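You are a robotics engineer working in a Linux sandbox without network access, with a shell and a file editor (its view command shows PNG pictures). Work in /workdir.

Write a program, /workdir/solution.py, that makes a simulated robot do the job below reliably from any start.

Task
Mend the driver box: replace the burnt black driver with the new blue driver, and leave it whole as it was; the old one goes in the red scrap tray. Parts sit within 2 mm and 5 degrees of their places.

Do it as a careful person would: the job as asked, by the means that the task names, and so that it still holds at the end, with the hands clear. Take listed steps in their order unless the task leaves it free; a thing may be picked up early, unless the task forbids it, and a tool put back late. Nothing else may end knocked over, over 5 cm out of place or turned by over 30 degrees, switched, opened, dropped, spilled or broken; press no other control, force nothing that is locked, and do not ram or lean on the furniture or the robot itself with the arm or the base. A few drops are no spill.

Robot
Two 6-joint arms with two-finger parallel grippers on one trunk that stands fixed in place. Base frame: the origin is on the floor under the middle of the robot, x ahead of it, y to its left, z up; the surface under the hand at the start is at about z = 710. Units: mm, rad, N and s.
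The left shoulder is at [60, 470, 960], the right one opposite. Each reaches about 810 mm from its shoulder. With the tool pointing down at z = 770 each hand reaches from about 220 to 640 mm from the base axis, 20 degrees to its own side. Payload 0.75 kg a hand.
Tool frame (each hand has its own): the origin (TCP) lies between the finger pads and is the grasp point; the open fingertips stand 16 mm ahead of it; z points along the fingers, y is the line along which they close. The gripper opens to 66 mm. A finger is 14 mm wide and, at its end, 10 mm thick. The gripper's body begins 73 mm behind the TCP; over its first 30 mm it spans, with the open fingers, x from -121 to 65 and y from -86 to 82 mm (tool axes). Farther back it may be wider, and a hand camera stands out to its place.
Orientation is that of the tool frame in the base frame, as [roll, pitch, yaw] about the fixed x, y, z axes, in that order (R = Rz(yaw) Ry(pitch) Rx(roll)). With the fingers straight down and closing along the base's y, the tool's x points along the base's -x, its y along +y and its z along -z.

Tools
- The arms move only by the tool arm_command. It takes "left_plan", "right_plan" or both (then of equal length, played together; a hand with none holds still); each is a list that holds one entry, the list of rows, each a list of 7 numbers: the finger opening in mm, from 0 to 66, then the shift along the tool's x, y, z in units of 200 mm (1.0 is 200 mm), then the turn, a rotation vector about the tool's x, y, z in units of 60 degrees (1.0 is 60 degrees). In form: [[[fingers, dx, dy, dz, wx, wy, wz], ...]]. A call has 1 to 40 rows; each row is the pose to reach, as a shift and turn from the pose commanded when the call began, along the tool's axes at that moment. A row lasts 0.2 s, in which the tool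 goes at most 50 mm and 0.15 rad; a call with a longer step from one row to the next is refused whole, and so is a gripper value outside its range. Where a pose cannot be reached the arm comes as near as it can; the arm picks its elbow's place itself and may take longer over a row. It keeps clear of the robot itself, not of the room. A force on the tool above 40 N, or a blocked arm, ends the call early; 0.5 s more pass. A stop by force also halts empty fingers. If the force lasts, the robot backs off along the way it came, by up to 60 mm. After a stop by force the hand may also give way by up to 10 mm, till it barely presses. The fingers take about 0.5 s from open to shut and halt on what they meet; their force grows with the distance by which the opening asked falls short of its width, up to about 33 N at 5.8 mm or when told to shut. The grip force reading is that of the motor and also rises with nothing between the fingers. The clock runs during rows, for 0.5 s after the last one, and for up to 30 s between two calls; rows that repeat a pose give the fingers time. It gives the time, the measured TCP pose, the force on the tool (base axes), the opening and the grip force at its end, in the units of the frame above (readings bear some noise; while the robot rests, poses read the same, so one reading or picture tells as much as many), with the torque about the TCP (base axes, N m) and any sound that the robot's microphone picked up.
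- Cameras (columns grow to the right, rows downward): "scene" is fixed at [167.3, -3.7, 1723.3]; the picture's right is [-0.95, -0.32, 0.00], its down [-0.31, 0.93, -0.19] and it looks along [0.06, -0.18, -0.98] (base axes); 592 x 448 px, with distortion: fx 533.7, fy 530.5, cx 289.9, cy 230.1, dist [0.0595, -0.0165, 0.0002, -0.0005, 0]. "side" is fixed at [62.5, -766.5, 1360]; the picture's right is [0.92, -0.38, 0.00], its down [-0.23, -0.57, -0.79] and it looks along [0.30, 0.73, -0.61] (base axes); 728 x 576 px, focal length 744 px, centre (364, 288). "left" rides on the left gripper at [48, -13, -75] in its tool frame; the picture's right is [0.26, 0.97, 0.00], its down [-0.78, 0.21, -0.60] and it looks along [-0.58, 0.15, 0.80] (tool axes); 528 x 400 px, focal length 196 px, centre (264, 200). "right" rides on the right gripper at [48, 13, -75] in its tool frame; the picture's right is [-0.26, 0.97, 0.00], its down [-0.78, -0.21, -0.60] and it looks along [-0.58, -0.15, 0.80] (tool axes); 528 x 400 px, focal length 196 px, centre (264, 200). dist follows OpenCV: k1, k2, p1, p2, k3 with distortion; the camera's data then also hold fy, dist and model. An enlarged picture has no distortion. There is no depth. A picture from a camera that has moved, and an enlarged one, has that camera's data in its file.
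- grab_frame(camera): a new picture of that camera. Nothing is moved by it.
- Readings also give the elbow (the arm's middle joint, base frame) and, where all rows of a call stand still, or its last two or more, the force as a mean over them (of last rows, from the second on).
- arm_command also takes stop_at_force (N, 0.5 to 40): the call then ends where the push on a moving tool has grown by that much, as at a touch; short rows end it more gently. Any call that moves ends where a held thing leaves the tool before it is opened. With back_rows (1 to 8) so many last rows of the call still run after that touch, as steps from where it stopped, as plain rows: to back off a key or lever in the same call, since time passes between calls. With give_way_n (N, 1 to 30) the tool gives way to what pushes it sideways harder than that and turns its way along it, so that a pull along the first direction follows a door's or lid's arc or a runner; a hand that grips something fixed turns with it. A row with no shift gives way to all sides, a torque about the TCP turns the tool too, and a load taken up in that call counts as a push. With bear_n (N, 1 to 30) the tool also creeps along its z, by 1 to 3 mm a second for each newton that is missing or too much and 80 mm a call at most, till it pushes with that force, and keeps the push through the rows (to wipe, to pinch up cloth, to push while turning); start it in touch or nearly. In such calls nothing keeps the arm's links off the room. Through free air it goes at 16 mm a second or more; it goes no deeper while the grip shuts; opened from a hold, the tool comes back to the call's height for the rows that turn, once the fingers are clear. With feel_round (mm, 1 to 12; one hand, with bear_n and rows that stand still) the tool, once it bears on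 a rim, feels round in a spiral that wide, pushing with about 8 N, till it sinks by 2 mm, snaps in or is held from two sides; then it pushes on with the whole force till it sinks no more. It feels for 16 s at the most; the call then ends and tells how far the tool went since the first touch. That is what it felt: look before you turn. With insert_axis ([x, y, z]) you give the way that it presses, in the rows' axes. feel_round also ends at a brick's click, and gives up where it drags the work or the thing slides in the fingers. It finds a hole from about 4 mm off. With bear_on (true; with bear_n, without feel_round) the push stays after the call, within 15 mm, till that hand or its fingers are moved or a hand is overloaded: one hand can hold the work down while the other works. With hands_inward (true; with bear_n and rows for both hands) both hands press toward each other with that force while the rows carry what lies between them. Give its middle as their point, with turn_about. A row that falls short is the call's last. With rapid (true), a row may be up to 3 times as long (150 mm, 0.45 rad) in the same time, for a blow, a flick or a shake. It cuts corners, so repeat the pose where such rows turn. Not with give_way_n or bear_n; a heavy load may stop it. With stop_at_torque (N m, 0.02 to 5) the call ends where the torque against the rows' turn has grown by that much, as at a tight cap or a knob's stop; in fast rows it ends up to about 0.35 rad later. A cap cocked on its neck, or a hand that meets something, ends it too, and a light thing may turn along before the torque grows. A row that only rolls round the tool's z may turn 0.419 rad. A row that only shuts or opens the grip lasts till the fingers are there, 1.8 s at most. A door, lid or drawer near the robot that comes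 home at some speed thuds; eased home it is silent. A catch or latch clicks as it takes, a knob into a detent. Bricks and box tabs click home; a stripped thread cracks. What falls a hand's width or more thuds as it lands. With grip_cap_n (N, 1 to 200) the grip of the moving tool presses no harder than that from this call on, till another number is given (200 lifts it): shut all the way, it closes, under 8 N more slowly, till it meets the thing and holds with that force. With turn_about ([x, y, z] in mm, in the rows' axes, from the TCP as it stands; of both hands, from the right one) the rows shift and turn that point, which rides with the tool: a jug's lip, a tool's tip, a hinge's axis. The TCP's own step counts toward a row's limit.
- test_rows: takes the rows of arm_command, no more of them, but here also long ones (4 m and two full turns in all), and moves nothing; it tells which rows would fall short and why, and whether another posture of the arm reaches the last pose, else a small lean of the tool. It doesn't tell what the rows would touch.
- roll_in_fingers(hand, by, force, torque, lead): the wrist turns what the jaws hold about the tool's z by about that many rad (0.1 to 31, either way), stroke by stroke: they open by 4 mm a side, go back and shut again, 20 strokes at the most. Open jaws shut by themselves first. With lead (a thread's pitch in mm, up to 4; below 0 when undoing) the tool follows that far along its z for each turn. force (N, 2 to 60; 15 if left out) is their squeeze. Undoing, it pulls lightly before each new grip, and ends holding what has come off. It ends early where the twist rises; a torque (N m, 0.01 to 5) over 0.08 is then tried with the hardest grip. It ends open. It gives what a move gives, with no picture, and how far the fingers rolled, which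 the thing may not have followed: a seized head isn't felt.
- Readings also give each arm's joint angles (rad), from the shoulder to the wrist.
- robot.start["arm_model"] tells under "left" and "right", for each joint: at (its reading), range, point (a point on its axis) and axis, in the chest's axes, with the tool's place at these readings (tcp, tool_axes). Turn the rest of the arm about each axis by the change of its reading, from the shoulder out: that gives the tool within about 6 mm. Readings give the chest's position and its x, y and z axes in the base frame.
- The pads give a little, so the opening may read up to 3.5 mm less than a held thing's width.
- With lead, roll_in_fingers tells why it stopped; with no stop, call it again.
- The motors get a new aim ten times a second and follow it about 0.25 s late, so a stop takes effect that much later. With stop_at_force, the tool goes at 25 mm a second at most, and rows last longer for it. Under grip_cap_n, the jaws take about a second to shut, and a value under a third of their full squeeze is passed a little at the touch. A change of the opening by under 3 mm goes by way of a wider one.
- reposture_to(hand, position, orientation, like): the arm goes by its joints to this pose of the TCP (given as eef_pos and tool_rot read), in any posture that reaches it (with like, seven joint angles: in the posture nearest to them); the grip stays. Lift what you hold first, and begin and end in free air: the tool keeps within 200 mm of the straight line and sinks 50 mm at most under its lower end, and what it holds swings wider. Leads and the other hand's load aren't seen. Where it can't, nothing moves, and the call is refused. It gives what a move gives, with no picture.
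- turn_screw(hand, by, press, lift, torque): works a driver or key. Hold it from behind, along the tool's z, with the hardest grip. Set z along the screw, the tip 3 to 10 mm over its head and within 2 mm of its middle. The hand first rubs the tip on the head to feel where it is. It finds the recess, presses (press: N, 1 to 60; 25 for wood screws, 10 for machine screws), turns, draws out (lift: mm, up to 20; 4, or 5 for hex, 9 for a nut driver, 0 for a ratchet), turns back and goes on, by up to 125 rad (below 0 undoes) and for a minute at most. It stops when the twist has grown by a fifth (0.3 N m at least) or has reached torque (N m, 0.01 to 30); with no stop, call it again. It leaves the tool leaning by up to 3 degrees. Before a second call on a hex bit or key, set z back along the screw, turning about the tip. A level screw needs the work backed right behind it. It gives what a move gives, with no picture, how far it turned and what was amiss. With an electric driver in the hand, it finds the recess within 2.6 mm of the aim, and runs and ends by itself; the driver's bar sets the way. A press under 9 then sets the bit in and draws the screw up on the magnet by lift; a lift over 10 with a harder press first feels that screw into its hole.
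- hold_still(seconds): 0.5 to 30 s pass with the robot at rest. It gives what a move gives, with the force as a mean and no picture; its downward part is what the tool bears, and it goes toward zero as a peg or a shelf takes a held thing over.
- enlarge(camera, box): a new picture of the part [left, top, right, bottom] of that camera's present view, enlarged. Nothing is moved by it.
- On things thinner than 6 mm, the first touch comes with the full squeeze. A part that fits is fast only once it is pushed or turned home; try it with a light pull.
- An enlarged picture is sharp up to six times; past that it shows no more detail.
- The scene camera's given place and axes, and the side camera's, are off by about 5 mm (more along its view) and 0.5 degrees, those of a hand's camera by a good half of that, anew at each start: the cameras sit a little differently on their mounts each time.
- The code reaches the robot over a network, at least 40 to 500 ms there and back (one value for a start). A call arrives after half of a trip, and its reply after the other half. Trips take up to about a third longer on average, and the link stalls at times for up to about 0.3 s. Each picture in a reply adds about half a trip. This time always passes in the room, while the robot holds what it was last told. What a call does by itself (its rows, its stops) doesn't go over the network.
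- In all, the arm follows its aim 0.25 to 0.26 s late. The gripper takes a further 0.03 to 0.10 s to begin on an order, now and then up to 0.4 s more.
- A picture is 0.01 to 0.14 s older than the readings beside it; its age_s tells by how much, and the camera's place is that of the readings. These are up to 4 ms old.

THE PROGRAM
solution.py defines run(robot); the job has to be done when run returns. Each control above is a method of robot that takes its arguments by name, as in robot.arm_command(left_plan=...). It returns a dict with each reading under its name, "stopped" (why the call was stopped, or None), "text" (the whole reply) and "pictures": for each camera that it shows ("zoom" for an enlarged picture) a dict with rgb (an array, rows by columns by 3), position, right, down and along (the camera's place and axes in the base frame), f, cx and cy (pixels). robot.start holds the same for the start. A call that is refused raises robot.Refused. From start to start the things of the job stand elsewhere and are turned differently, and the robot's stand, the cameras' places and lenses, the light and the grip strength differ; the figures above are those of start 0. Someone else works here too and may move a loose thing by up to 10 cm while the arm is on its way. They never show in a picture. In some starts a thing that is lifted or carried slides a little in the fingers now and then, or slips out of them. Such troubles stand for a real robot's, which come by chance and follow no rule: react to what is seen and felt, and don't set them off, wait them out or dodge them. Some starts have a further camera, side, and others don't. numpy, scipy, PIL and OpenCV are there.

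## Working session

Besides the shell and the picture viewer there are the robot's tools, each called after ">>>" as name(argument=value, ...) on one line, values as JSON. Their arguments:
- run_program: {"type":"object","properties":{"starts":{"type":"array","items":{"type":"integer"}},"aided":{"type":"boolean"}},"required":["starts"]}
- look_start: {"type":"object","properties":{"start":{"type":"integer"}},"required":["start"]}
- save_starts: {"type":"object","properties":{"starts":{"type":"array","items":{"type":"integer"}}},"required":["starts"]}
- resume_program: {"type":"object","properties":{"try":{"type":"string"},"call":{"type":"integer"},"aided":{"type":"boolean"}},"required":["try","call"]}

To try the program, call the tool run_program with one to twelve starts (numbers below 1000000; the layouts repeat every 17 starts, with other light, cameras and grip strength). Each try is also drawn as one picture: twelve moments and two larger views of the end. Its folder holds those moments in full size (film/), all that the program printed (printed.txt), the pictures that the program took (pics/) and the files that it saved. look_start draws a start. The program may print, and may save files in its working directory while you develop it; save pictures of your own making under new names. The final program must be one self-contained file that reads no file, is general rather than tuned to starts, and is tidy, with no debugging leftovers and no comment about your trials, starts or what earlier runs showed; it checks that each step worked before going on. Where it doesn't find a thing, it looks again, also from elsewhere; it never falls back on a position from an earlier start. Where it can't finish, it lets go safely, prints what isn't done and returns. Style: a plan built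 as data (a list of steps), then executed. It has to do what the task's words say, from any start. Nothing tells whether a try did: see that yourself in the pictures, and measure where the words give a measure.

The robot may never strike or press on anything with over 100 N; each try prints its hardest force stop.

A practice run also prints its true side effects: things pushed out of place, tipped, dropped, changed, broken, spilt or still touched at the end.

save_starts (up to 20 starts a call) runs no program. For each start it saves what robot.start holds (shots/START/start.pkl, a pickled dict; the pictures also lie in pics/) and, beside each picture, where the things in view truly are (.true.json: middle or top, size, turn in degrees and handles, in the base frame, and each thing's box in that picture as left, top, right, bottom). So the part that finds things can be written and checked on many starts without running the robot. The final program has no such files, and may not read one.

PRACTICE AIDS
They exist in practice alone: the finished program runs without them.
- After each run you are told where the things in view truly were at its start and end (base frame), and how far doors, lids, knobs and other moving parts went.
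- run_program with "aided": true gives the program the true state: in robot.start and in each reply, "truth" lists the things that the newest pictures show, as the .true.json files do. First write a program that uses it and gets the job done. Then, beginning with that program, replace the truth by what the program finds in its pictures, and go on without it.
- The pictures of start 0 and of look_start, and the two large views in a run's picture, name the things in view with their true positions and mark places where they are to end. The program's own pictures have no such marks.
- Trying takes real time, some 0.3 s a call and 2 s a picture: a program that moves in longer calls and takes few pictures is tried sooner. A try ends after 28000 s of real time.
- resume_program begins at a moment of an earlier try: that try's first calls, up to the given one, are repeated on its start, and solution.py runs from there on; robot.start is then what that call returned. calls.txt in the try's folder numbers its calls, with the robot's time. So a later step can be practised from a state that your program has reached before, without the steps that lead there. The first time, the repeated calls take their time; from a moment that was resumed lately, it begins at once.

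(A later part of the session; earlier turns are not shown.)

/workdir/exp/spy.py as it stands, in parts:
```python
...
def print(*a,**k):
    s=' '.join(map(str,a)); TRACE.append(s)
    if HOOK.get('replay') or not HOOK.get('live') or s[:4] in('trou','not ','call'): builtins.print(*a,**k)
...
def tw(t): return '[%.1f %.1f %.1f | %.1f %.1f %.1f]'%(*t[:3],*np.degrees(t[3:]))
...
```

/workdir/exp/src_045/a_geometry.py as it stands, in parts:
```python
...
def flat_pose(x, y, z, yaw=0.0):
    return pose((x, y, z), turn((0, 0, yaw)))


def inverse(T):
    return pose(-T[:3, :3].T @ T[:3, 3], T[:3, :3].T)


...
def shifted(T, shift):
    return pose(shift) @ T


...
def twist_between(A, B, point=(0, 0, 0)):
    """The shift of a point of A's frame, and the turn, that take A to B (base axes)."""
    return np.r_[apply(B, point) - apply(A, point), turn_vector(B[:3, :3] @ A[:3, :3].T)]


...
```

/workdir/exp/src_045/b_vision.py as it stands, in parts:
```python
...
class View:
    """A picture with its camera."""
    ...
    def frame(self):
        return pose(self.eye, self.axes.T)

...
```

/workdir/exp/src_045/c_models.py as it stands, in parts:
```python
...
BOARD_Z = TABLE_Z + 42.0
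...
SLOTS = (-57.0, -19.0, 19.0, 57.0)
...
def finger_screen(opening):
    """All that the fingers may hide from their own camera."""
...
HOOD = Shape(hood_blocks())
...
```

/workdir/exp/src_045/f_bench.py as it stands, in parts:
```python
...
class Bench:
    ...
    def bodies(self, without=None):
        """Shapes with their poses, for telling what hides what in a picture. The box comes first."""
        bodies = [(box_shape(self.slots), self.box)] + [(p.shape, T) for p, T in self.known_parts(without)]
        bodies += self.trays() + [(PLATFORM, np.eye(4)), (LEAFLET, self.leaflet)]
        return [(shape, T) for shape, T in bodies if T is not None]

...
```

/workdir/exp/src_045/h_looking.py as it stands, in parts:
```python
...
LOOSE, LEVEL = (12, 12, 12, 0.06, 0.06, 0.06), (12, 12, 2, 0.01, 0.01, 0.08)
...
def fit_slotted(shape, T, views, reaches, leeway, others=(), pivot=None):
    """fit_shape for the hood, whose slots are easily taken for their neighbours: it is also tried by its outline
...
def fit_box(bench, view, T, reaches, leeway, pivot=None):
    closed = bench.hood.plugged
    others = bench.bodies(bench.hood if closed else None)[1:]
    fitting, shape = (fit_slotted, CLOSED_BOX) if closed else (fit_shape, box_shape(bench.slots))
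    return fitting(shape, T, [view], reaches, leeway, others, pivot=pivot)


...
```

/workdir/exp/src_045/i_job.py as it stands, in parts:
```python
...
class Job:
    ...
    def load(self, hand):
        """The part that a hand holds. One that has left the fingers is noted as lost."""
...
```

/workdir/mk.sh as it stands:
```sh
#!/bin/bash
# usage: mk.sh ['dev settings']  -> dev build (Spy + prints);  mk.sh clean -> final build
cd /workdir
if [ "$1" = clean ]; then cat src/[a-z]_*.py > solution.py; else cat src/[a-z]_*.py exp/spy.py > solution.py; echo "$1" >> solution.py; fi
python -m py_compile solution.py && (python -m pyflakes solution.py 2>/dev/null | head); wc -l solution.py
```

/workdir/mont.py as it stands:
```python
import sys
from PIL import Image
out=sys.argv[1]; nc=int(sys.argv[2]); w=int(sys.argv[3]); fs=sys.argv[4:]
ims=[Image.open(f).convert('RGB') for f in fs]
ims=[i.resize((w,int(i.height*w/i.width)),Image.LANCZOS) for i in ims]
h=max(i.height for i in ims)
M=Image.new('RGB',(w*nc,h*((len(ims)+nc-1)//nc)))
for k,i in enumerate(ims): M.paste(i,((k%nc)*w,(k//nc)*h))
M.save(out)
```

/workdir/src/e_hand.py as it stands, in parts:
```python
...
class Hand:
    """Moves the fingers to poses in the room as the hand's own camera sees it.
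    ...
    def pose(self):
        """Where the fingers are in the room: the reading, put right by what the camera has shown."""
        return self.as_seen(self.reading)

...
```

>>> run_program(starts=[248,249,250,251,252,253,254,255,256,257,258,259])

```text
start 248: the program ran to its end; ended at 238 s after 117 calls; force stops 0; side effects: none; picture: runs/045_start248/film.png
truly, at the start (base frame, mm): blue driver middle [405.0, 147.0, 768.0], turned -90.0 degrees; blue driver middle [405.0, 109.0, 768.0], turned -90.0 degrees; blue driver middle [504.0, 247.0, 722.0], turned 32.0 degrees; blue driver middle [405.0, 33.0, 768.0], turned -90.0 degrees; white slotted hood middle [405.0, 90.0, 770.0], turned -90.0 degrees; burnt black driver middle [405.0, 71.0, 768.0], turned -90.0 degrees; red scrap tray top [355.0, -110.0, 714.0], turned -90.0 degrees; red scrap tray middle [355.0, -110.0, 722.0], turned -90.0 degrees; stepper driver box middle [405.0, 90.0, 736.0], turned -90.0 degrees; green spares tray middle [355.0, 280.0, 714.0], turned -90.0 degrees; leaflet middle [735.0, -41.0, 843.0], turned -94.0 degrees
truly, at the end (base frame, mm): blue driver middle [405.0, 147.0, 768.0], turned -90.0 degrees; blue driver middle [405.0, 109.0, 768.0], turned -90.0 degrees; blue driver middle [405.0, 71.0, 767.0], turned -90.0 degrees; blue driver middle [405.0, 33.0, 768.0], turned -90.0 degrees; white slotted hood middle [405.0, 90.0, 770.0], turned -90.0 degrees; burnt black driver middle [355.0, -110.0, 726.0], turned -150.0 degrees; red scrap tray top [355.0, -110.0, 714.0], turned -90.0 degrees; green spares tray middle [355.0, 280.0, 714.0], turned -90.0 degrees; red scrap tray middle [355.0, -110.0, 722.0], turned -90.0 degrees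; stepper driver box middle [405.0, 90.0, 736.0], turned -90.0 degrees
done: find the box, the trays and the new driver
done: take the hood off and set it down
done: find the burnt driver
done: put the burnt driver in the scrap tray
done: plug the new driver in
done: put the hood back
done: move the hands clear

start 249: the program ran to its end; ended at 248 s after 106 calls; force stops 0; side effects: none; picture: runs/045_start249/film.png
truly, at the start (base frame, mm): blue driver middle [455.0, 47.0, 768.0], turned -90.0 degrees; blue driver middle [455.0, 9.0, 768.0], turned -90.0 degrees; blue driver middle [497.0, -148.0, 722.0], turned 172.0 degrees; blue driver middle [455.0, -67.0, 768.0], turned -90.0 degrees; white slotted hood middle [455.0, -10.0, 770.0], turned -90.0 degrees; burnt black driver middle [455.0, -29.0, 768.0], turned -90.0 degrees; red scrap tray top [405.0, -210.0, 714.0], turned -90.0 degrees; stepper driver box middle [455.0, -10.0, 736.0], turned -90.0 degrees; green spares tray middle [405.0, 180.0, 714.0], turned -90.0 degrees; red scrap tray middle [405.0, -210.0, 722.0], turned -90.0 degrees
truly, at the end (base frame, mm): blue driver middle [455.0, 47.0, 768.0], turned -90.0 degrees; blue driver middle [455.0, 9.0, 768.0], turned -90.0 degrees; blue driver middle [455.0, -29.0, 767.0], turned -90.0 degrees; blue driver middle [455.0, -67.0, 768.0], turned -90.0 degrees; white slotted hood middle [455.0, -10.0, 770.0], turned -90.0 degrees; burnt black driver middle [408.0, -206.0, 726.0], turned -120.0 degrees; red scrap tray top [405.0, -210.0, 714.0], turned -90.0 degrees; red scrap tray middle [405.0, -210.0, 722.0], turned -90.0 degrees; green spares tray middle [405.0, 180.0, 714.0], turned -90.0 degrees
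done: find the box, the trays and the new driver
done: take the hood off and set it down
done: find the burnt driver
done: put the burnt driver in the scrap tray
done: plug the new driver in
done: put the hood back
done: move the hands clear

start 250: the program ran to its end; ended at 255 s after 108 calls; force stops 0; side effects: none; picture: runs/045_start250/film.png
truly, at the start (base frame, mm): blue driver middle [355.0, 97.0, 768.0], turned -90.0 degrees; blue driver middle [355.0, 59.0, 768.0], turned -90.0 degrees; blue driver middle [455.0, 139.0, 722.0], turned -45.0 degrees; blue driver middle [355.0, -17.0, 768.0], turned -90.0 degrees; white slotted hood middle [355.0, 40.0, 770.0], turned -90.0 degrees; burnt black driver middle [355.0, 21.0, 768.0], turned -90.0 degrees; red scrap tray top [305.0, -160.0, 714.0], turned -90.0 degrees; red scrap tray middle [305.0, -160.0, 722.0], turned -90.0 degrees; stepper driver box middle [355.0, 40.0, 736.0], turned -90.0 degrees; green spares tray middle [305.0, 230.0, 714.0], turned -90.0 degrees; leaflet middle [629.0, -51.0, 843.0], turned -98.0 degrees
truly, at the end (base frame, mm): blue driver middle [355.0, 96.0, 768.0], turned -90.0 degrees; blue driver middle [355.0, 58.0, 768.0], turned -90.0 degrees; blue driver middle [355.0, 20.0, 767.0], turned -90.0 degrees; blue driver middle [355.0, -18.0, 768.0], turned -90.0 degrees; white slotted hood middle [355.0, 39.0, 770.0], turned -90.0 degrees; burnt black driver middle [305.0, -157.0, 726.0], turned -120.0 degrees; red scrap tray top [305.0, -160.0, 714.0], turned -90.0 degrees; green spares tray middle [305.0, 230.0, 714.0], turned -90.0 degrees; red scrap tray middle [305.0, -160.0, 722.0], turned -90.0 degrees; stepper driver box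 middle [355.0, 39.0, 736.0], turned -90.0 degrees
done: find the box, the trays and the new driver
done: take the hood off and set it down
done: find the burnt driver
done: put the burnt driver in the scrap tray
done: plug the new driver in
done: put the hood back
done: move the hands clear

start 251: the program ran to its end; ended at 295 s after 133 calls; force stops 0; side effects: none; picture: runs/045_start251/film.png
truly, at the start (base frame, mm): blue driver middle [455.0, -53.0, 768.0], turned -90.0 degrees; blue driver middle [455.0, -91.0, 768.0], turned -90.0 degrees; blue driver middle [555.0, 23.0, 722.0], turned 77.0 degrees; blue driver middle [455.0, -167.0, 768.0], turned -90.0 degrees; white slotted hood middle [455.0, -110.0, 770.0], turned -90.0 degrees; burnt black driver middle [455.0, -129.0, 768.0], turned -90.0 degrees; red scrap tray top [405.0, -310.0, 714.0], turned -90.0 degrees; red scrap tray middle [405.0, -310.0, 722.0], turned -90.0 degrees; green spares tray middle [405.0, 80.0, 714.0], turned -90.0 degrees; stepper driver box middle [455.0, -110.0, 736.0], turned -90.0 degrees
truly, at the end (base frame, mm): blue driver middle [455.0, -53.0, 768.0], turned -90.0 degrees; blue driver middle [455.0, -91.0, 768.0], turned -90.0 degrees; blue driver middle [455.0, -129.0, 767.0], turned -90.0 degrees; blue driver middle [455.0, -167.0, 768.0], turned -90.0 degrees; white slotted hood middle [455.0, -110.0, 770.0], turned -90.0 degrees; burnt black driver middle [407.0, -302.0, 726.0], turned -90.0 degrees; red scrap tray top [405.0, -310.0, 714.0], turned -90.0 degrees; red scrap tray middle [405.0, -310.0, 722.0], turned -90.0 degrees; stepper driver box middle [455.0, -110.0, 736.0], turned -90.0 degrees; green spares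 tray middle [405.0, 80.0, 714.0], turned -90.0 degrees
done: find the box, the trays and the new driver
done: take the hood off and set it down
done: find the burnt driver
done: put the burnt driver in the scrap tray
done: plug the new driver in
done: put the hood back
done: move the hands clear

start 252: the program ran to its end; ended at 276 s after 124 calls; force stops 0; side effects: none; picture: runs/045_start252/film.png
truly, at the start (base frame, mm): blue driver middle [405.0, -3.0, 768.0], turned -90.0 degrees; blue driver middle [405.0, -41.0, 768.0], turned -90.0 degrees; blue driver middle [463.0, 144.0, 722.0], turned -170.0 degrees; blue driver middle [405.0, -117.0, 768.0], turned -90.0 degrees; white slotted hood middle [405.0, -60.0, 770.0], turned -90.0 degrees; burnt black driver middle [405.0, -79.0, 768.0], turned -90.0 degrees; red scrap tray top [355.0, -260.0, 714.0], turned -90.0 degrees; green spares tray middle [355.0, 130.0, 714.0], turned -90.0 degrees; stepper driver box middle [405.0, -60.0, 736.0], turned -90.0 degrees; red scrap tray middle [355.0, -260.0, 722.0], turned -90.0 degrees; leaflet middle [658.0, -169.0, 843.0], turned -91.0 degrees
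truly, at the end (base frame, mm): blue driver middle [405.0, -3.0, 768.0], turned -90.0 degrees; blue driver middle [405.0, -41.0, 768.0], turned -90.0 degrees; blue driver middle [405.0, -79.0, 767.0], turned -90.0 degrees; blue driver middle [405.0, -117.0, 768.0], turned -90.0 degrees; white slotted hood middle [405.0, -60.0, 770.0], turned -90.0 degrees; burnt black driver middle [366.0, -257.0, 726.0], turned -90.0 degrees; red scrap tray top [355.0, -260.0, 714.0], turned -90.0 degrees; red scrap tray middle [355.0, -260.0, 722.0], turned -90.0 degrees; green spares tray middle [355.0, 130.0, 714.0], turned -90.0 degrees; stepper driver box middle [405.0, -60.0, 736.0], turned -90.0 degrees
done: find the box, the trays and the new driver
done: take the hood off and set it down
done: find the burnt driver
done: put the burnt driver in the scrap tray
done: plug the new driver in
done: put the hood back
done: move the hands clear

start 253: the program ran to its end; ended at 298 s after 125 calls; force stops 0; side effects: none; picture: runs/045_start253/film.png
truly, at the start (base frame, mm): blue driver middle [355.0, -3.0, 768.0], turned -90.0 degrees; blue driver middle [355.0, -41.0, 768.0], turned -90.0 degrees; blue driver middle [460.0, 126.0, 722.0], turned -84.0 degrees; blue driver middle [355.0, -117.0, 768.0], turned -90.0 degrees; white slotted hood middle [355.0, -60.0, 770.0], turned -90.0 degrees; burnt black driver middle [355.0, -79.0, 768.0], turned -90.0 degrees; red scrap tray top [305.0, -260.0, 714.0], turned -90.0 degrees; green spares tray middle [305.0, 130.0, 714.0], turned -90.0 degrees; stepper driver box middle [355.0, -60.0, 736.0], turned -90.0 degrees; leaflet middle [607.0, 49.0, 843.0], turned -93.0 degrees; red scrap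 tray middle [305.0, -260.0, 722.0], turned -90.0 degrees
truly, at the end (base frame, mm): blue driver middle [355.0, -3.0, 768.0], turned -90.0 degrees; blue driver middle [355.0, -41.0, 768.0], turned -90.0 degrees; blue driver middle [355.0, -79.0, 767.0], turned -90.0 degrees; blue driver middle [355.0, -117.0, 768.0], turned -90.0 degrees; white slotted hood middle [355.0, -60.0, 770.0], turned -90.0 degrees; burnt black driver middle [310.0, -257.0, 726.0], turned -90.0 degrees; red scrap tray top [305.0, -260.0, 714.0], turned -90.0 degrees; red scrap tray middle [305.0, -260.0, 722.0], turned -90.0 degrees; green spares tray middle [305.0, 130.0, 714.0], turned -90.0 degrees; stepper driver box middle [355.0, -60.0, 736.0], turned -90.0 degrees
done: find the box, the trays and the new driver
done: take the hood off and set it down
done: find the burnt driver
done: put the burnt driver in the scrap tray
done: plug the new driver in
done: put the hood back
done: move the hands clear

start 254: the program ran to its end; ended at 247 s after 116 calls; force stops 0; side effects: none; picture: runs/045_start254/film.png
truly, at the start (base frame, mm): blue driver middle [305.0, -3.0, 768.0], turned -90.0 degrees; blue driver middle [305.0, -41.0, 768.0], turned -90.0 degrees; blue driver middle [338.0, 117.0, 722.0], turned -21.0 degrees; blue driver middle [305.0, -117.0, 768.0], turned -90.0 degrees; white slotted hood middle [305.0, -60.0, 770.0], turned -90.0 degrees; burnt black driver middle [305.0, -79.0, 768.0], turned -90.0 degrees; red scrap tray top [255.0, -260.0, 714.0], turned -90.0 degrees; green spares tray middle [255.0, 130.0, 714.0], turned -90.0 degrees; stepper driver box middle [305.0, -60.0, 736.0], turned -90.0 degrees; red scrap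 tray middle [255.0, -260.0, 722.0], turned -90.0 degrees; leaflet middle [595.0, 7.0, 843.0], turned -87.0 degrees
truly, at the end (base frame, mm): blue driver middle [305.0, -3.0, 768.0], turned -90.0 degrees; blue driver middle [305.0, -41.0, 768.0], turned -90.0 degrees; blue driver middle [305.0, -79.0, 767.0], turned -90.0 degrees; blue driver middle [305.0, -117.0, 768.0], turned -90.0 degrees; white slotted hood middle [305.0, -60.0, 770.0], turned -90.0 degrees; burnt black driver middle [261.0, -250.0, 726.0], turned -91.0 degrees; red scrap tray top [255.0, -260.0, 714.0], turned -90.0 degrees; red scrap tray middle [255.0, -260.0, 722.0], turned -90.0 degrees; green spares tray middle [255.0, 130.0, 714.0], turned -90.0 degrees; stepper driver box middle [305.0, -60.0, 736.0], turned -90.0 degrees
done: find the box, the trays and the new driver
done: take the hood off and set it down
done: find the burnt driver
done: put the burnt driver in the scrap tray
done: plug the new driver in
done: put the hood back
done: move the hands clear

start 255: the program ran to its end; ended at 288 s after 139 calls; force stops 0; side effects: none; picture: runs/045_start255/film.png
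truly, at the start (base frame, mm): blue driver middle [305.0, -3.0, 768.0], turned -90.0 degrees; blue driver middle [305.0, -41.0, 768.0], turned -90.0 degrees; blue driver middle [299.0, 138.0, 726.0], turned -18.0 degrees; blue driver middle [305.0, -117.0, 768.0], turned -90.0 degrees; white slotted hood middle [305.0, -60.0, 770.0], turned -90.0 degrees; burnt black driver middle [305.0, -79.0, 768.0], turned -90.0 degrees; red scrap tray top [255.0, -260.0, 714.0], turned -90.0 degrees; leaflet middle [590.0, -185.0, 843.0], turned -75.0 degrees; stepper driver box middle [305.0, -60.0, 736.0], turned -90.0 degrees; green spares tray middle [267.0, 122.0, 714.0], turned -114.0 degrees; red scrap tray middle [255.0, -260.0, 722.0], turned -90.0 degrees
truly, at the end (base frame, mm): blue driver middle [305.0, -3.0, 768.0], turned -90.0 degrees; blue driver middle [305.0, -41.0, 768.0], turned -90.0 degrees; blue driver middle [305.0, -79.0, 767.0], turned -90.0 degrees; blue driver middle [305.0, -117.0, 768.0], turned -90.0 degrees; white slotted hood middle [305.0, -60.0, 770.0], turned -90.0 degrees; burnt black driver middle [257.0, -257.0, 726.0], turned -89.0 degrees; red scrap tray top [255.0, -260.0, 714.0], turned -90.0 degrees; red scrap tray middle [255.0, -260.0, 722.0], turned -90.0 degrees; green spares tray middle [267.0, 122.0, 714.0], turned -114.0 degrees; leaflet middle [590.0, -185.0, 843.0], turned -75.0 degrees; stepper driver box middle [305.0, -60.0, 736.0], turned -90.0 degrees
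done: find the box, the trays and the new driver
done: take the hood off and set it down
done: find the burnt driver
done: put the burnt driver in the scrap tray
done: plug the new driver in
trouble: the hood is not fast in its place
trouble: the box is not where it was
done: put the hood back
done: move the hands clear

start 256: the program ran to its end; ended at 286 s after 128 calls; force stops 0; side effects: none; picture: runs/045_start256/film.png
truly, at the start (base frame, mm): blue driver middle [455.0, -3.0, 768.0], turned -90.0 degrees; blue driver middle [455.0, -41.0, 768.0], turned -90.0 degrees; blue driver middle [554.0, -67.0, 722.0], turned 93.0 degrees; blue driver middle [455.0, -117.0, 768.0], turned -90.0 degrees; white slotted hood middle [455.0, -60.0, 770.0], turned -90.0 degrees; burnt black driver middle [455.0, -79.0, 768.0], turned -90.0 degrees; red scrap tray top [405.0, -260.0, 714.0], turned -90.0 degrees; red scrap tray middle [405.0, -260.0, 722.0], turned -90.0 degrees; stepper driver box middle [455.0, -60.0, 736.0], turned -90.0 degrees; green spares tray middle [405.0, 130.0, 714.0], turned -90.0 degrees
truly, at the end (base frame, mm): blue driver middle [455.0, -3.0, 768.0], turned -90.0 degrees; blue driver middle [455.0, -41.0, 768.0], turned -90.0 degrees; blue driver middle [455.0, -79.0, 767.0], turned -90.0 degrees; blue driver middle [455.0, -117.0, 768.0], turned -90.0 degrees; white slotted hood middle [455.0, -60.0, 770.0], turned -90.0 degrees; burnt black driver middle [401.0, -257.0, 726.0], turned -90.0 degrees; red scrap tray top [405.0, -260.0, 714.0], turned -90.0 degrees; red scrap tray middle [405.0, -260.0, 722.0], turned -90.0 degrees; green spares tray middle [405.0, 130.0, 714.0], turned -90.0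 degrees; stepper driver box middle [455.0, -60.0, 736.0], turned -90.0 degrees
done: find the box, the trays and the new driver
done: take the hood off and set it down
done: find the burnt driver
done: put the burnt driver in the scrap tray
done: plug the new driver in
done: put the hood back
done: move the hands clear

start 257: the program ran to its end; ended at 267 s after 105 calls; force stops 0; side effects: none; picture: runs/045_start257/film.png
truly, at the start (base frame, mm): blue driver middle [355.0, 47.0, 768.0], turned -90.0 degrees; blue driver middle [355.0, 9.0, 768.0], turned -90.0 degrees; blue driver middle [481.0, -77.0, 722.0], turned 46.0 degrees; blue driver middle [355.0, -67.0, 768.0], turned -90.0 degrees; white slotted hood middle [355.0, -10.0, 770.0], turned -90.0 degrees; burnt black driver middle [355.0, -29.0, 768.0], turned -90.0 degrees; red scrap tray top [305.0, -210.0, 714.0], turned -90.0 degrees; stepper driver box middle [355.0, -10.0, 736.0], turned -90.0 degrees; red scrap tray middle [305.0, -210.0, 722.0], turned -90.0 degrees; green spares tray middle [305.0, 180.0, 714.0], turned -90.0 degrees; leaflet middle [660.0, -89.0, 843.0], turned -92.0 degrees
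truly, at the end (base frame, mm): blue driver middle [355.0, 47.0, 768.0], turned -90.0 degrees; blue driver middle [355.0, 9.0, 768.0], turned -90.0 degrees; blue driver middle [355.0, -29.0, 767.0], turned -90.0 degrees; blue driver middle [355.0, -67.0, 768.0], turned -90.0 degrees; white slotted hood middle [355.0, -10.0, 770.0], turned -90.0 degrees; burnt black driver middle [307.0, -209.0, 726.0], turned -89.0 degrees; red scrap tray top [305.0, -210.0, 714.0], turned -90.0 degrees; red scrap tray middle [305.0, -210.0, 722.0], turned -90.0 degrees; green spares tray middle [305.0, 180.0, 714.0], turned -90.0 degrees; stepper driver box middle [355.0, -10.0, 736.0], turned -90.0 degrees
done: find the box, the trays and the new driver
done: take the hood off and set it down
done: find the burnt driver
done: put the burnt driver in the scrap tray
done: plug the new driver in
done: put the hood back
done: move the hands clear

start 258: the program ran to its end; ended at 314 s after 119 calls; force stops 0; side effects: none; picture: runs/045_start258/film.png
truly, at the start (base frame, mm): blue driver middle [305.0, 97.0, 768.0], turned -90.0 degrees; blue driver middle [305.0, 59.0, 768.0], turned -90.0 degrees; blue driver middle [430.0, 165.0, 722.0], turned 66.0 degrees; blue driver middle [305.0, -17.0, 768.0], turned -90.0 degrees; white slotted hood middle [305.0, 40.0, 770.0], turned -90.0 degrees; burnt black driver middle [305.0, 21.0, 768.0], turned -90.0 degrees; red scrap tray top [255.0, -160.0, 714.0], turned -90.0 degrees; green spares tray middle [255.0, 230.0, 714.0], turned -90.0 degrees; stepper driver box middle [305.0, 40.0, 736.0], turned -90.0 degrees; leaflet middle [597.0, 35.0, 843.0], turned -83.0 degrees; red scrap tray middle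 [255.0, -160.0, 722.0], turned -90.0 degrees
truly, at the end (base frame, mm): blue driver middle [305.0, 97.0, 768.0], turned -90.0 degrees; blue driver middle [305.0, 59.0, 768.0], turned -90.0 degrees; blue driver middle [305.0, 21.0, 767.0], turned -90.0 degrees; blue driver middle [305.0, -17.0, 768.0], turned -90.0 degrees; white slotted hood middle [305.0, 40.0, 770.0], turned -90.0 degrees; burnt black driver middle [271.0, -156.0, 726.0], turned 89.0 degrees; red scrap tray top [255.0, -160.0, 714.0], turned -90.0 degrees; green spares tray middle [255.0, 230.0, 714.0], turned -90.0 degrees; red scrap tray middle [255.0, -160.0, 722.0], turned -90.0 degrees; stepper driver box middle [305.0, 40.0, 736.0], turned -90.0 degrees
done: find the box, the trays and the new driver
done: take the hood off and set it down
done: find the burnt driver
done: put the burnt driver in the scrap tray
done: plug the new driver in
done: put the hood back
done: move the hands clear

start 259: the program ran to its end; ended at 234 s after 108 calls; force stops 0; side effects: none; picture: runs/045_start259/film.png
truly, at the start (base frame, mm): blue driver middle [305.0, 47.0, 768.0], turned -90.0 degrees; blue driver middle [305.0, 9.0, 768.0], turned -90.0 degrees; blue driver middle [348.0, 173.0, 726.0], turned -99.0 degrees; blue driver middle [305.0, -67.0, 768.0], turned -90.0 degrees; white slotted hood middle [305.0, -10.0, 770.0], turned -90.0 degrees; burnt black driver middle [305.0, -29.0, 768.0], turned -90.0 degrees; red scrap tray top [255.0, -210.0, 714.0], turned -90.0 degrees; green spares tray middle [348.0, 173.0, 714.0], turned -99.0 degrees; stepper driver box middle [305.0, -10.0, 736.0], turned -90.0 degrees; red scrap tray middle [255.0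, -210.0, 722.0], turned -90.0 degrees; leaflet middle [631.0, -90.0, 843.0], turned -108.0 degrees
truly, at the end (base frame, mm): blue driver middle [305.0, 47.0, 768.0], turned -90.0 degrees; blue driver middle [305.0, 9.0, 768.0], turned -90.0 degrees; blue driver middle [305.0, -29.0, 767.0], turned -90.0 degrees; blue driver middle [305.0, -67.0, 768.0], turned -90.0 degrees; white slotted hood middle [305.0, -10.0, 770.0], turned -90.0 degrees; burnt black driver middle [256.0, -208.0, 726.0], turned -90.0 degrees; red scrap tray top [255.0, -210.0, 714.0], turned -90.0 degrees; red scrap tray middle [255.0, -210.0, 722.0], turned -90.0 degrees; green spares tray middle [348.0, 173.0, 714.0], turned -99.0 degrees
done: find the box, the trays and the new driver
done: take the hood off and set it down
done: find the burnt driver
done: put the burnt driver in the scrap tray
done: plug the new driver in
done: put the hood back
done: move the hands clear
```

View /workdir/runs/045_start255/film.png

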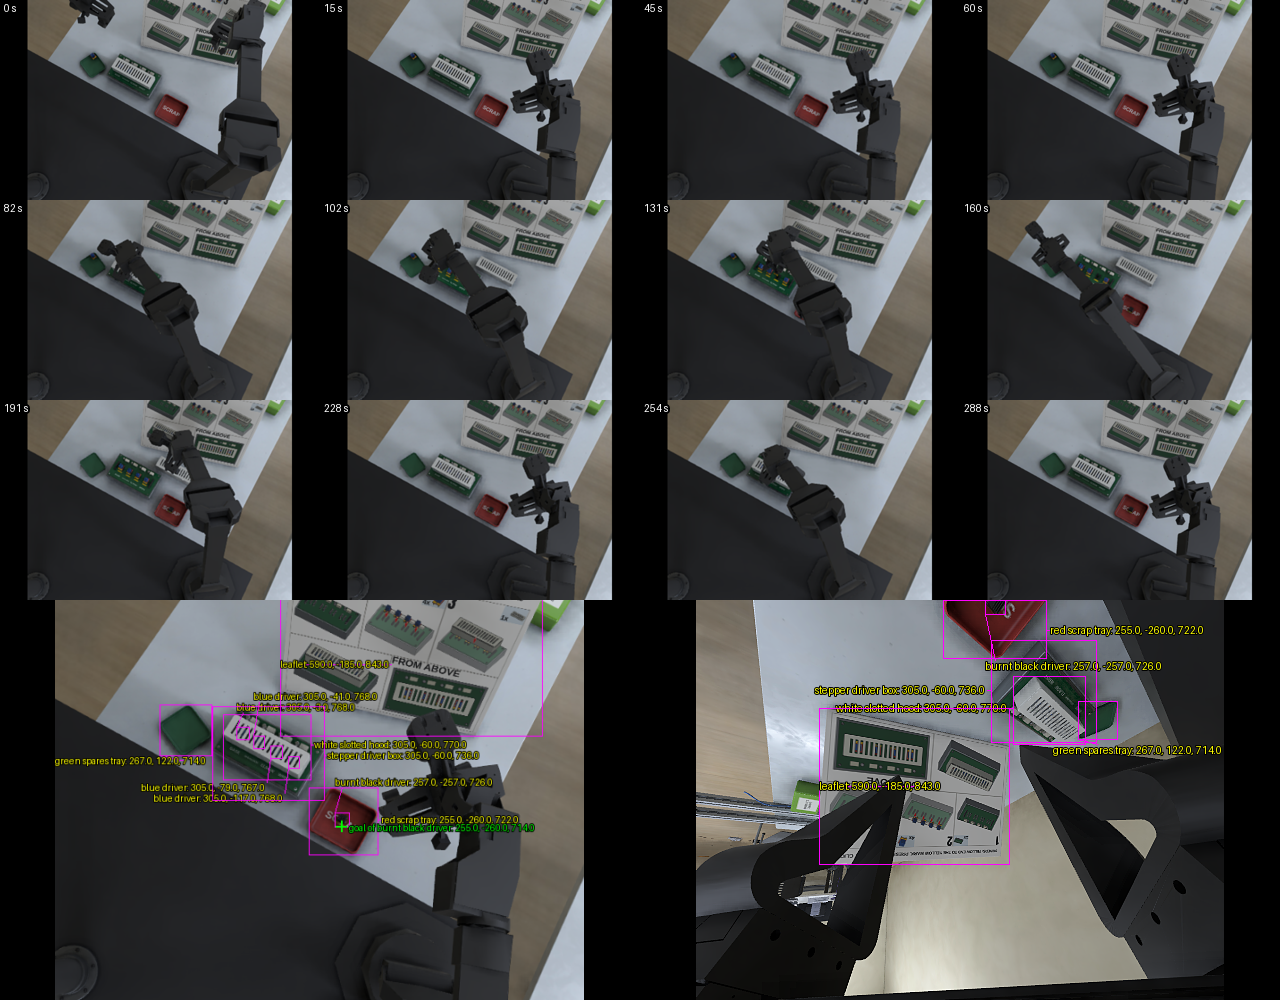

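```bash
cd /workdir; sed -n '95,140p' runs/045_start255/calls.txt | cut -c1-200 | paste - - -; ls runs/045_start255 runs/045_start255/pics | tr '\n' ' '
```

```text
95 200.2 s arm_command	96 200.3 s enlarge	97 204.1 s arm_command
98 204.1 s grab_frame	99 206.8 s arm_command	100 206.9 s grab_frame
101 209.3 s arm_command	102 209.3 s grab_frame	103 211.7 s arm_command
104 211.8 s grab_frame	105 215.3 s arm_command	106 217.5 s arm_command
107 219.1 s arm_command	108 220.8 s arm_command	109 220.9 s grab_frame
110 228.2 s arm_command	111 228.2 s grab_frame	112 234.5 s arm_command
113 234.6 s grab_frame	114 234.8 s grab_frame	115 241.3 s arm_command
116 247.1 s arm_command	117 247.1 s grab_frame	118 249.3 s arm_command
119 249.3 s grab_frame	120 251.8 s arm_command	121 252.7 s arm_command
122 254.3 s arm_command	123 256.8 s arm_command	124 258.4 s arm_command
125 258.5 s enlarge	126 261.9 s arm_command	127 261.9 s grab_frame
128 265.0 s arm_command	129 265.1 s grab_frame	130 267.4 s arm_command
131 267.5 s grab_frame	132 271.4 s arm_command	133 271.4 s grab_frame
134 275.4 s arm_command	135 277.6 s arm_command	136 279.1 s arm_command
137 280.9 s arm_command	138 280.9 s grab_frame	139 287.8 s arm_command
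runs/045_start255: calls.txt film film.png pics printed.txt solution.py  runs/045_start255/pics: 000_left.json 000_left.png 000_right.json 000_right.png 000_scene.json 000_scene.png 000_side.json 000_side.png 001_zoom.json 001_zoom.png 004_zoom.json 004_zoom.png 005_zoom.json 005_zoom.png 008_zoom.json 008_zoom.png 009_scene.json 009_scene.png 010_side.json 010_side.png 011_scene.json 011_scene.png 014_zoom.json 014_zoom.png 015_left.json 015_left.png 020_zoom.json 020_zoom.png 021_right.json 021_right.png 024_scene.json 024_scene.png 025_zoom.json 025_zoom.png 028_right.json 028_right.png 030_right.json 030_right.png 040_zoom.json 040_zoom.png 043_zoom.json 043_zoom.png 050_right.json 050_right.png 053_right.json 053_right.png 054_right.json 054_right.png 057_right.json 057_right.png 059_right.json 059_right.png 071_right.json 071_right.png 078_zoom.json 078_zoom.png 081_zoom.json 081_zoom.png 083_zoom.json 083_zoom.png 091_zoom.json 091_zoom.png 093_zoom.json 093_zoom.png 096_zoom.json 096_zoom.png 098_zoom.json 098_zoom.png 101_zoom.json 101_zoom.png 107_zoom.json 107_zoom.png 110_right.json 110_right.png 112_right.json 112_right.png 117_zoom.json 117_zoom.png 120_right.json 120_right.png 122_right.json 122_right.png 124_right.json 124_right.png 126_right.json 126_right.png 132_right.json 132_right.png 135_scene.json 135_scene.png 137_left.json 137_left.png 138_left.json 138_left.png 142_right.json 142_right.png 144_right.json 144_right.png 151_zoom.json 151_zoom.png 153_right.json 153_right.png 155_right.json 155_right.png 157_right.json 157_right.png 160_right.json 160_right.png 165_right.json 165_right.png 
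```

```bash
cd /workdir && python mont.py /tmp/m.png 3 520 runs/045_start255/pics/{126_right,132_right,137_left,138_left,160_right,165_right}.png; cat exp/rp.py
```

```text
# replay: exec this, set HOOK[...] then replay('runs/x')
import glob,sys
for f in sorted(glob.glob('/workdir/src/[a-z]_*.py'))+['/workdir/exp/spy.py']: exec(open(f).read())
_s=open('/workdir/exp/pm.py').read(); exec(_s[_s.index('def draw'):])
class End(BaseException): pass
class Replay:
    class Refused(Exception): pass
    def __init__(s,d,stop): s.L=pickle.load(open(d+'/log.pkl','rb')); s.start=s.L[0][2]; s.i=0; s.stop=stop
    def __getattr__(s,k):
        def g(**kw):
            s.i+=1
            if s.i>=min(len(s.L),s.stop+1): raise End('end')
            n,a,o=s.L[s.i]
            if n!=k or a.get('camera')!=kw.get('camera') or set(a)!=set(kw): raise End('diverged at %d: %s vs %s'%(s.i,n,k))
            if isinstance(o,str): raise s.Refused(o)
            return o
        return g
def replay(d,stop=10**6):
    HOOK['replay']=True
    global INJECT,STEPS
    R=Replay(d,stop); INJECT,STEPS=R.L[0][1] or (({'hood':('edge',-8)},(0,1)) if '/019' in d else (INJECT,STEPS))
    try: run(R)
    except End as e: print(e)
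```

View /tmp/m.png

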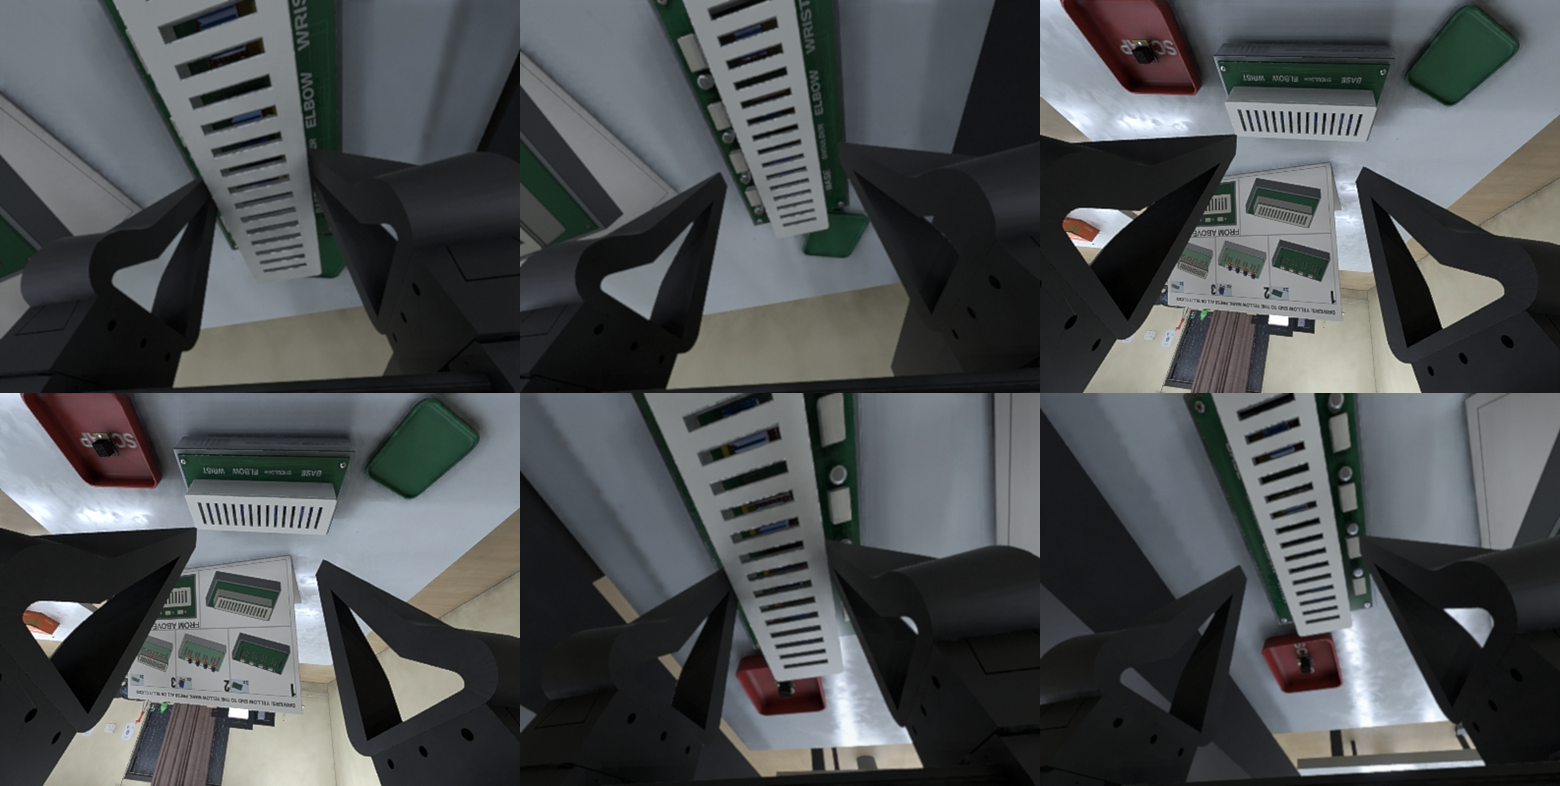

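```bash
cd /workdir && cat > exp/t70.py <<'E'
exec(open('/workdir/exp/rp.py').read())
import json
from PIL import Image
def pic(p):
    d=json.load(open(p+'.json')); d['rgb']=np.array(Image.open(p+'.png').convert('RGB')); return d
b=Bench(); b.box=flat_pose(305,-60,BOARD_Z); b.slots=('good','good',None,'good')[::1]
print(SLOTS)
b.slots=('good',)*4
for n in ('132_right','165_right'):
    d=pic('runs/045_start255/pics/'+n); 
    if n.startswith('132'): print({k:v for k,v in d.items() if k!='rgb'})
    v=View(d)
    cam=pose((48,13,-75),np.array([[-0.26,0.97,0],[-0.78,-0.21,-0.6],[-0.58,-0.15,0.8]]).T)
    tool=v.frame@inverse(cam); F=tool@Hand.USUAL_FINGERS
    v.screens=[(finger_screen(66),F)]
    fits=[fit_box(b,v,shifted(b.box,8*np.array(s)),(16,12,8,5,3,2,1,.6),LOOSE,F[:3,3]) for s in product((-3,-1.5,0,1.5,3),(-3,-1.5,0,1.5,3),[0])]
    fits.sort(key=merit,reverse=True)
    for f in fits[:3]: print(n,'%.2f %d'%(f.share,f.count),tw(twist_between(b.box,f.pose)))
    f=fits[0]; b2=Bench(); b2.box=f.pose; b2.slots=b.slots
    for rep_ in range(1):
        g=fit_slotted(HOOD,f.pose,[v],(3,2,1,.6),[2]*3+[.04]*3,b2.bodies(b2.hood))
        print(' hood %.2f %d'%(g.share,g.count),tw(twist_between(f.pose,g.pose)))
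E
python exp/t70.py; sed -n 100,112p runs/045_start255/calls.txt; cat runs/045_start255/printed.txt
```

```text
(-57.0, -19.0, 19.0, 57.0)
{'position': [299.0, -104.0, 901.1], 'right': [-0.9779, 0.2045, 0.0425], 'down': [0.1894, 0.7825, 0.5931], 'along': [0.088, 0.5882, -0.8039], 'f': 195.6, 'cx': 264.0, 'cy': 200.0, 'age_s': 0.128}
132_right 0.89 508 [-0.7 5.6 -7.0 | 0.6 0.3 2.7]
132_right 0.88 506 [-0.7 5.6 -7.0 | 0.6 0.3 2.7]
132_right 0.88 506 [-0.7 5.6 -7.0 | 0.6 0.3 2.7]
 hood 0.89 374 [0.1 -0.1 0.0 | -0.1 -0.3 0.0]
165_right 0.95 541 [-1.2 -1.0 -6.4 | 0.3 -0.3 2.6]
165_right 0.95 540 [-1.2 -1.0 -6.4 | 0.3 -0.3 2.6]
165_right 0.95 540 [-1.2 -1.0 -6.4 | 0.4 -0.3 2.6]
 hood 0.99 430 [-0.4 0.0 0.1 | 0.1 0.8 -0.1]
100 206.9 s grab_frame
101 209.3 s arm_command
102 209.3 s grab_frame
103 211.7 s arm_command
104 211.8 s grab_frame
105 215.3 s arm_command
106 217.5 s arm_command
107 219.1 s arm_command
108 220.8 s arm_command
109 220.9 s grab_frame
110 228.2 s arm_command
111 228.2 s grab_frame
112 234.5 s arm_command
done: find the box, the trays and the new driver
done: take the hood off and set it down
done: find the burnt driver
done: put the burnt driver in the scrap tray
done: plug the new driver in
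trouble: the hood is not fast in its place
trouble: the box is not where it was
done: put the hood back
done: move the hands clear
```

```bash
cd /workdir; ./mk.sh; tail -25 exp/spy.py | cut -c1-200
```

```text
2273 solution.py
            st['x']=1
            while not p.hand: j.pick_up(p,*plan_carry(b,j.hands,p,free_places(b,p,p.stops[:1],60))[:2])
            hand=p.hand; S=b.solids(p)
            for k in range(3000):
                if mode=='B' and b.leaflet is not None:
                    z=rng.uniform(25,70+k/20); T=b.leaflet@flat_pose((z*.505)-rng.uniform(36,42),rng.uniform(-170,170),z,rng.normal(0,.08))
                else: T=b.box@flat_pose(rng.uniform(55,70),rng.uniform(-70,70),rng.uniform(32,50),rng.normal(0,.1))
                T=T@(HALF_TURN if T[:3,0]@b.pose_of(p)[:3,0]<0 else np.eye(4))
                G=nudged(T,np.r_[0,0,0,T[:3,1]*rng.normal(0,.25)],apply(T,HOOD.middle))@inverse(p.hold)
                if efforts(hand,G[None],np.vstack([hand_points(66),part_points(p,p.hold,0.)]),S)[0]<5: break
            else: return off(j)
            print('   INJECT',mode,'release at',ps(G@p.hold)); j.travel(hand,G); hand.send([hand.aim]*3,OPEN); hand.move(raised(hand.pose,50)); hand.send([hand.aim]*3,SHUT); j.load(hand)
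        PLAN[1]=(PLAN[1][0],cramp)
    def mark(f,w):
        def g(j): STEP[0]=w; return f(j)
        return g
    PLAN[:]=[(w,mark(f,w)) for k,(w,f) in enumerate(PLAN) if k in STEPS]
STEP=[None]; INJECT={}; STEPS=range(7)
_run=run
def run(robot):
    HOOK['live']=1; robot=Spy(robot); instrument(robot); t0=time.time()
    try: _run(robot)
    finally:
        print('calls',robot.n,'pics',sum(k in('enlarge','grab_frame') for k,_,_ in LOG),'robot time',robot.t,'real %.0f cpu %.0f'%(time.time()-t0,time.process_time()))
        if not HOOK.get('replay'): pickle.dump(LOG,open('log.pkl','wb')); open('trace.txt','w').write('\n'.join(TRACE)+'\n')
```

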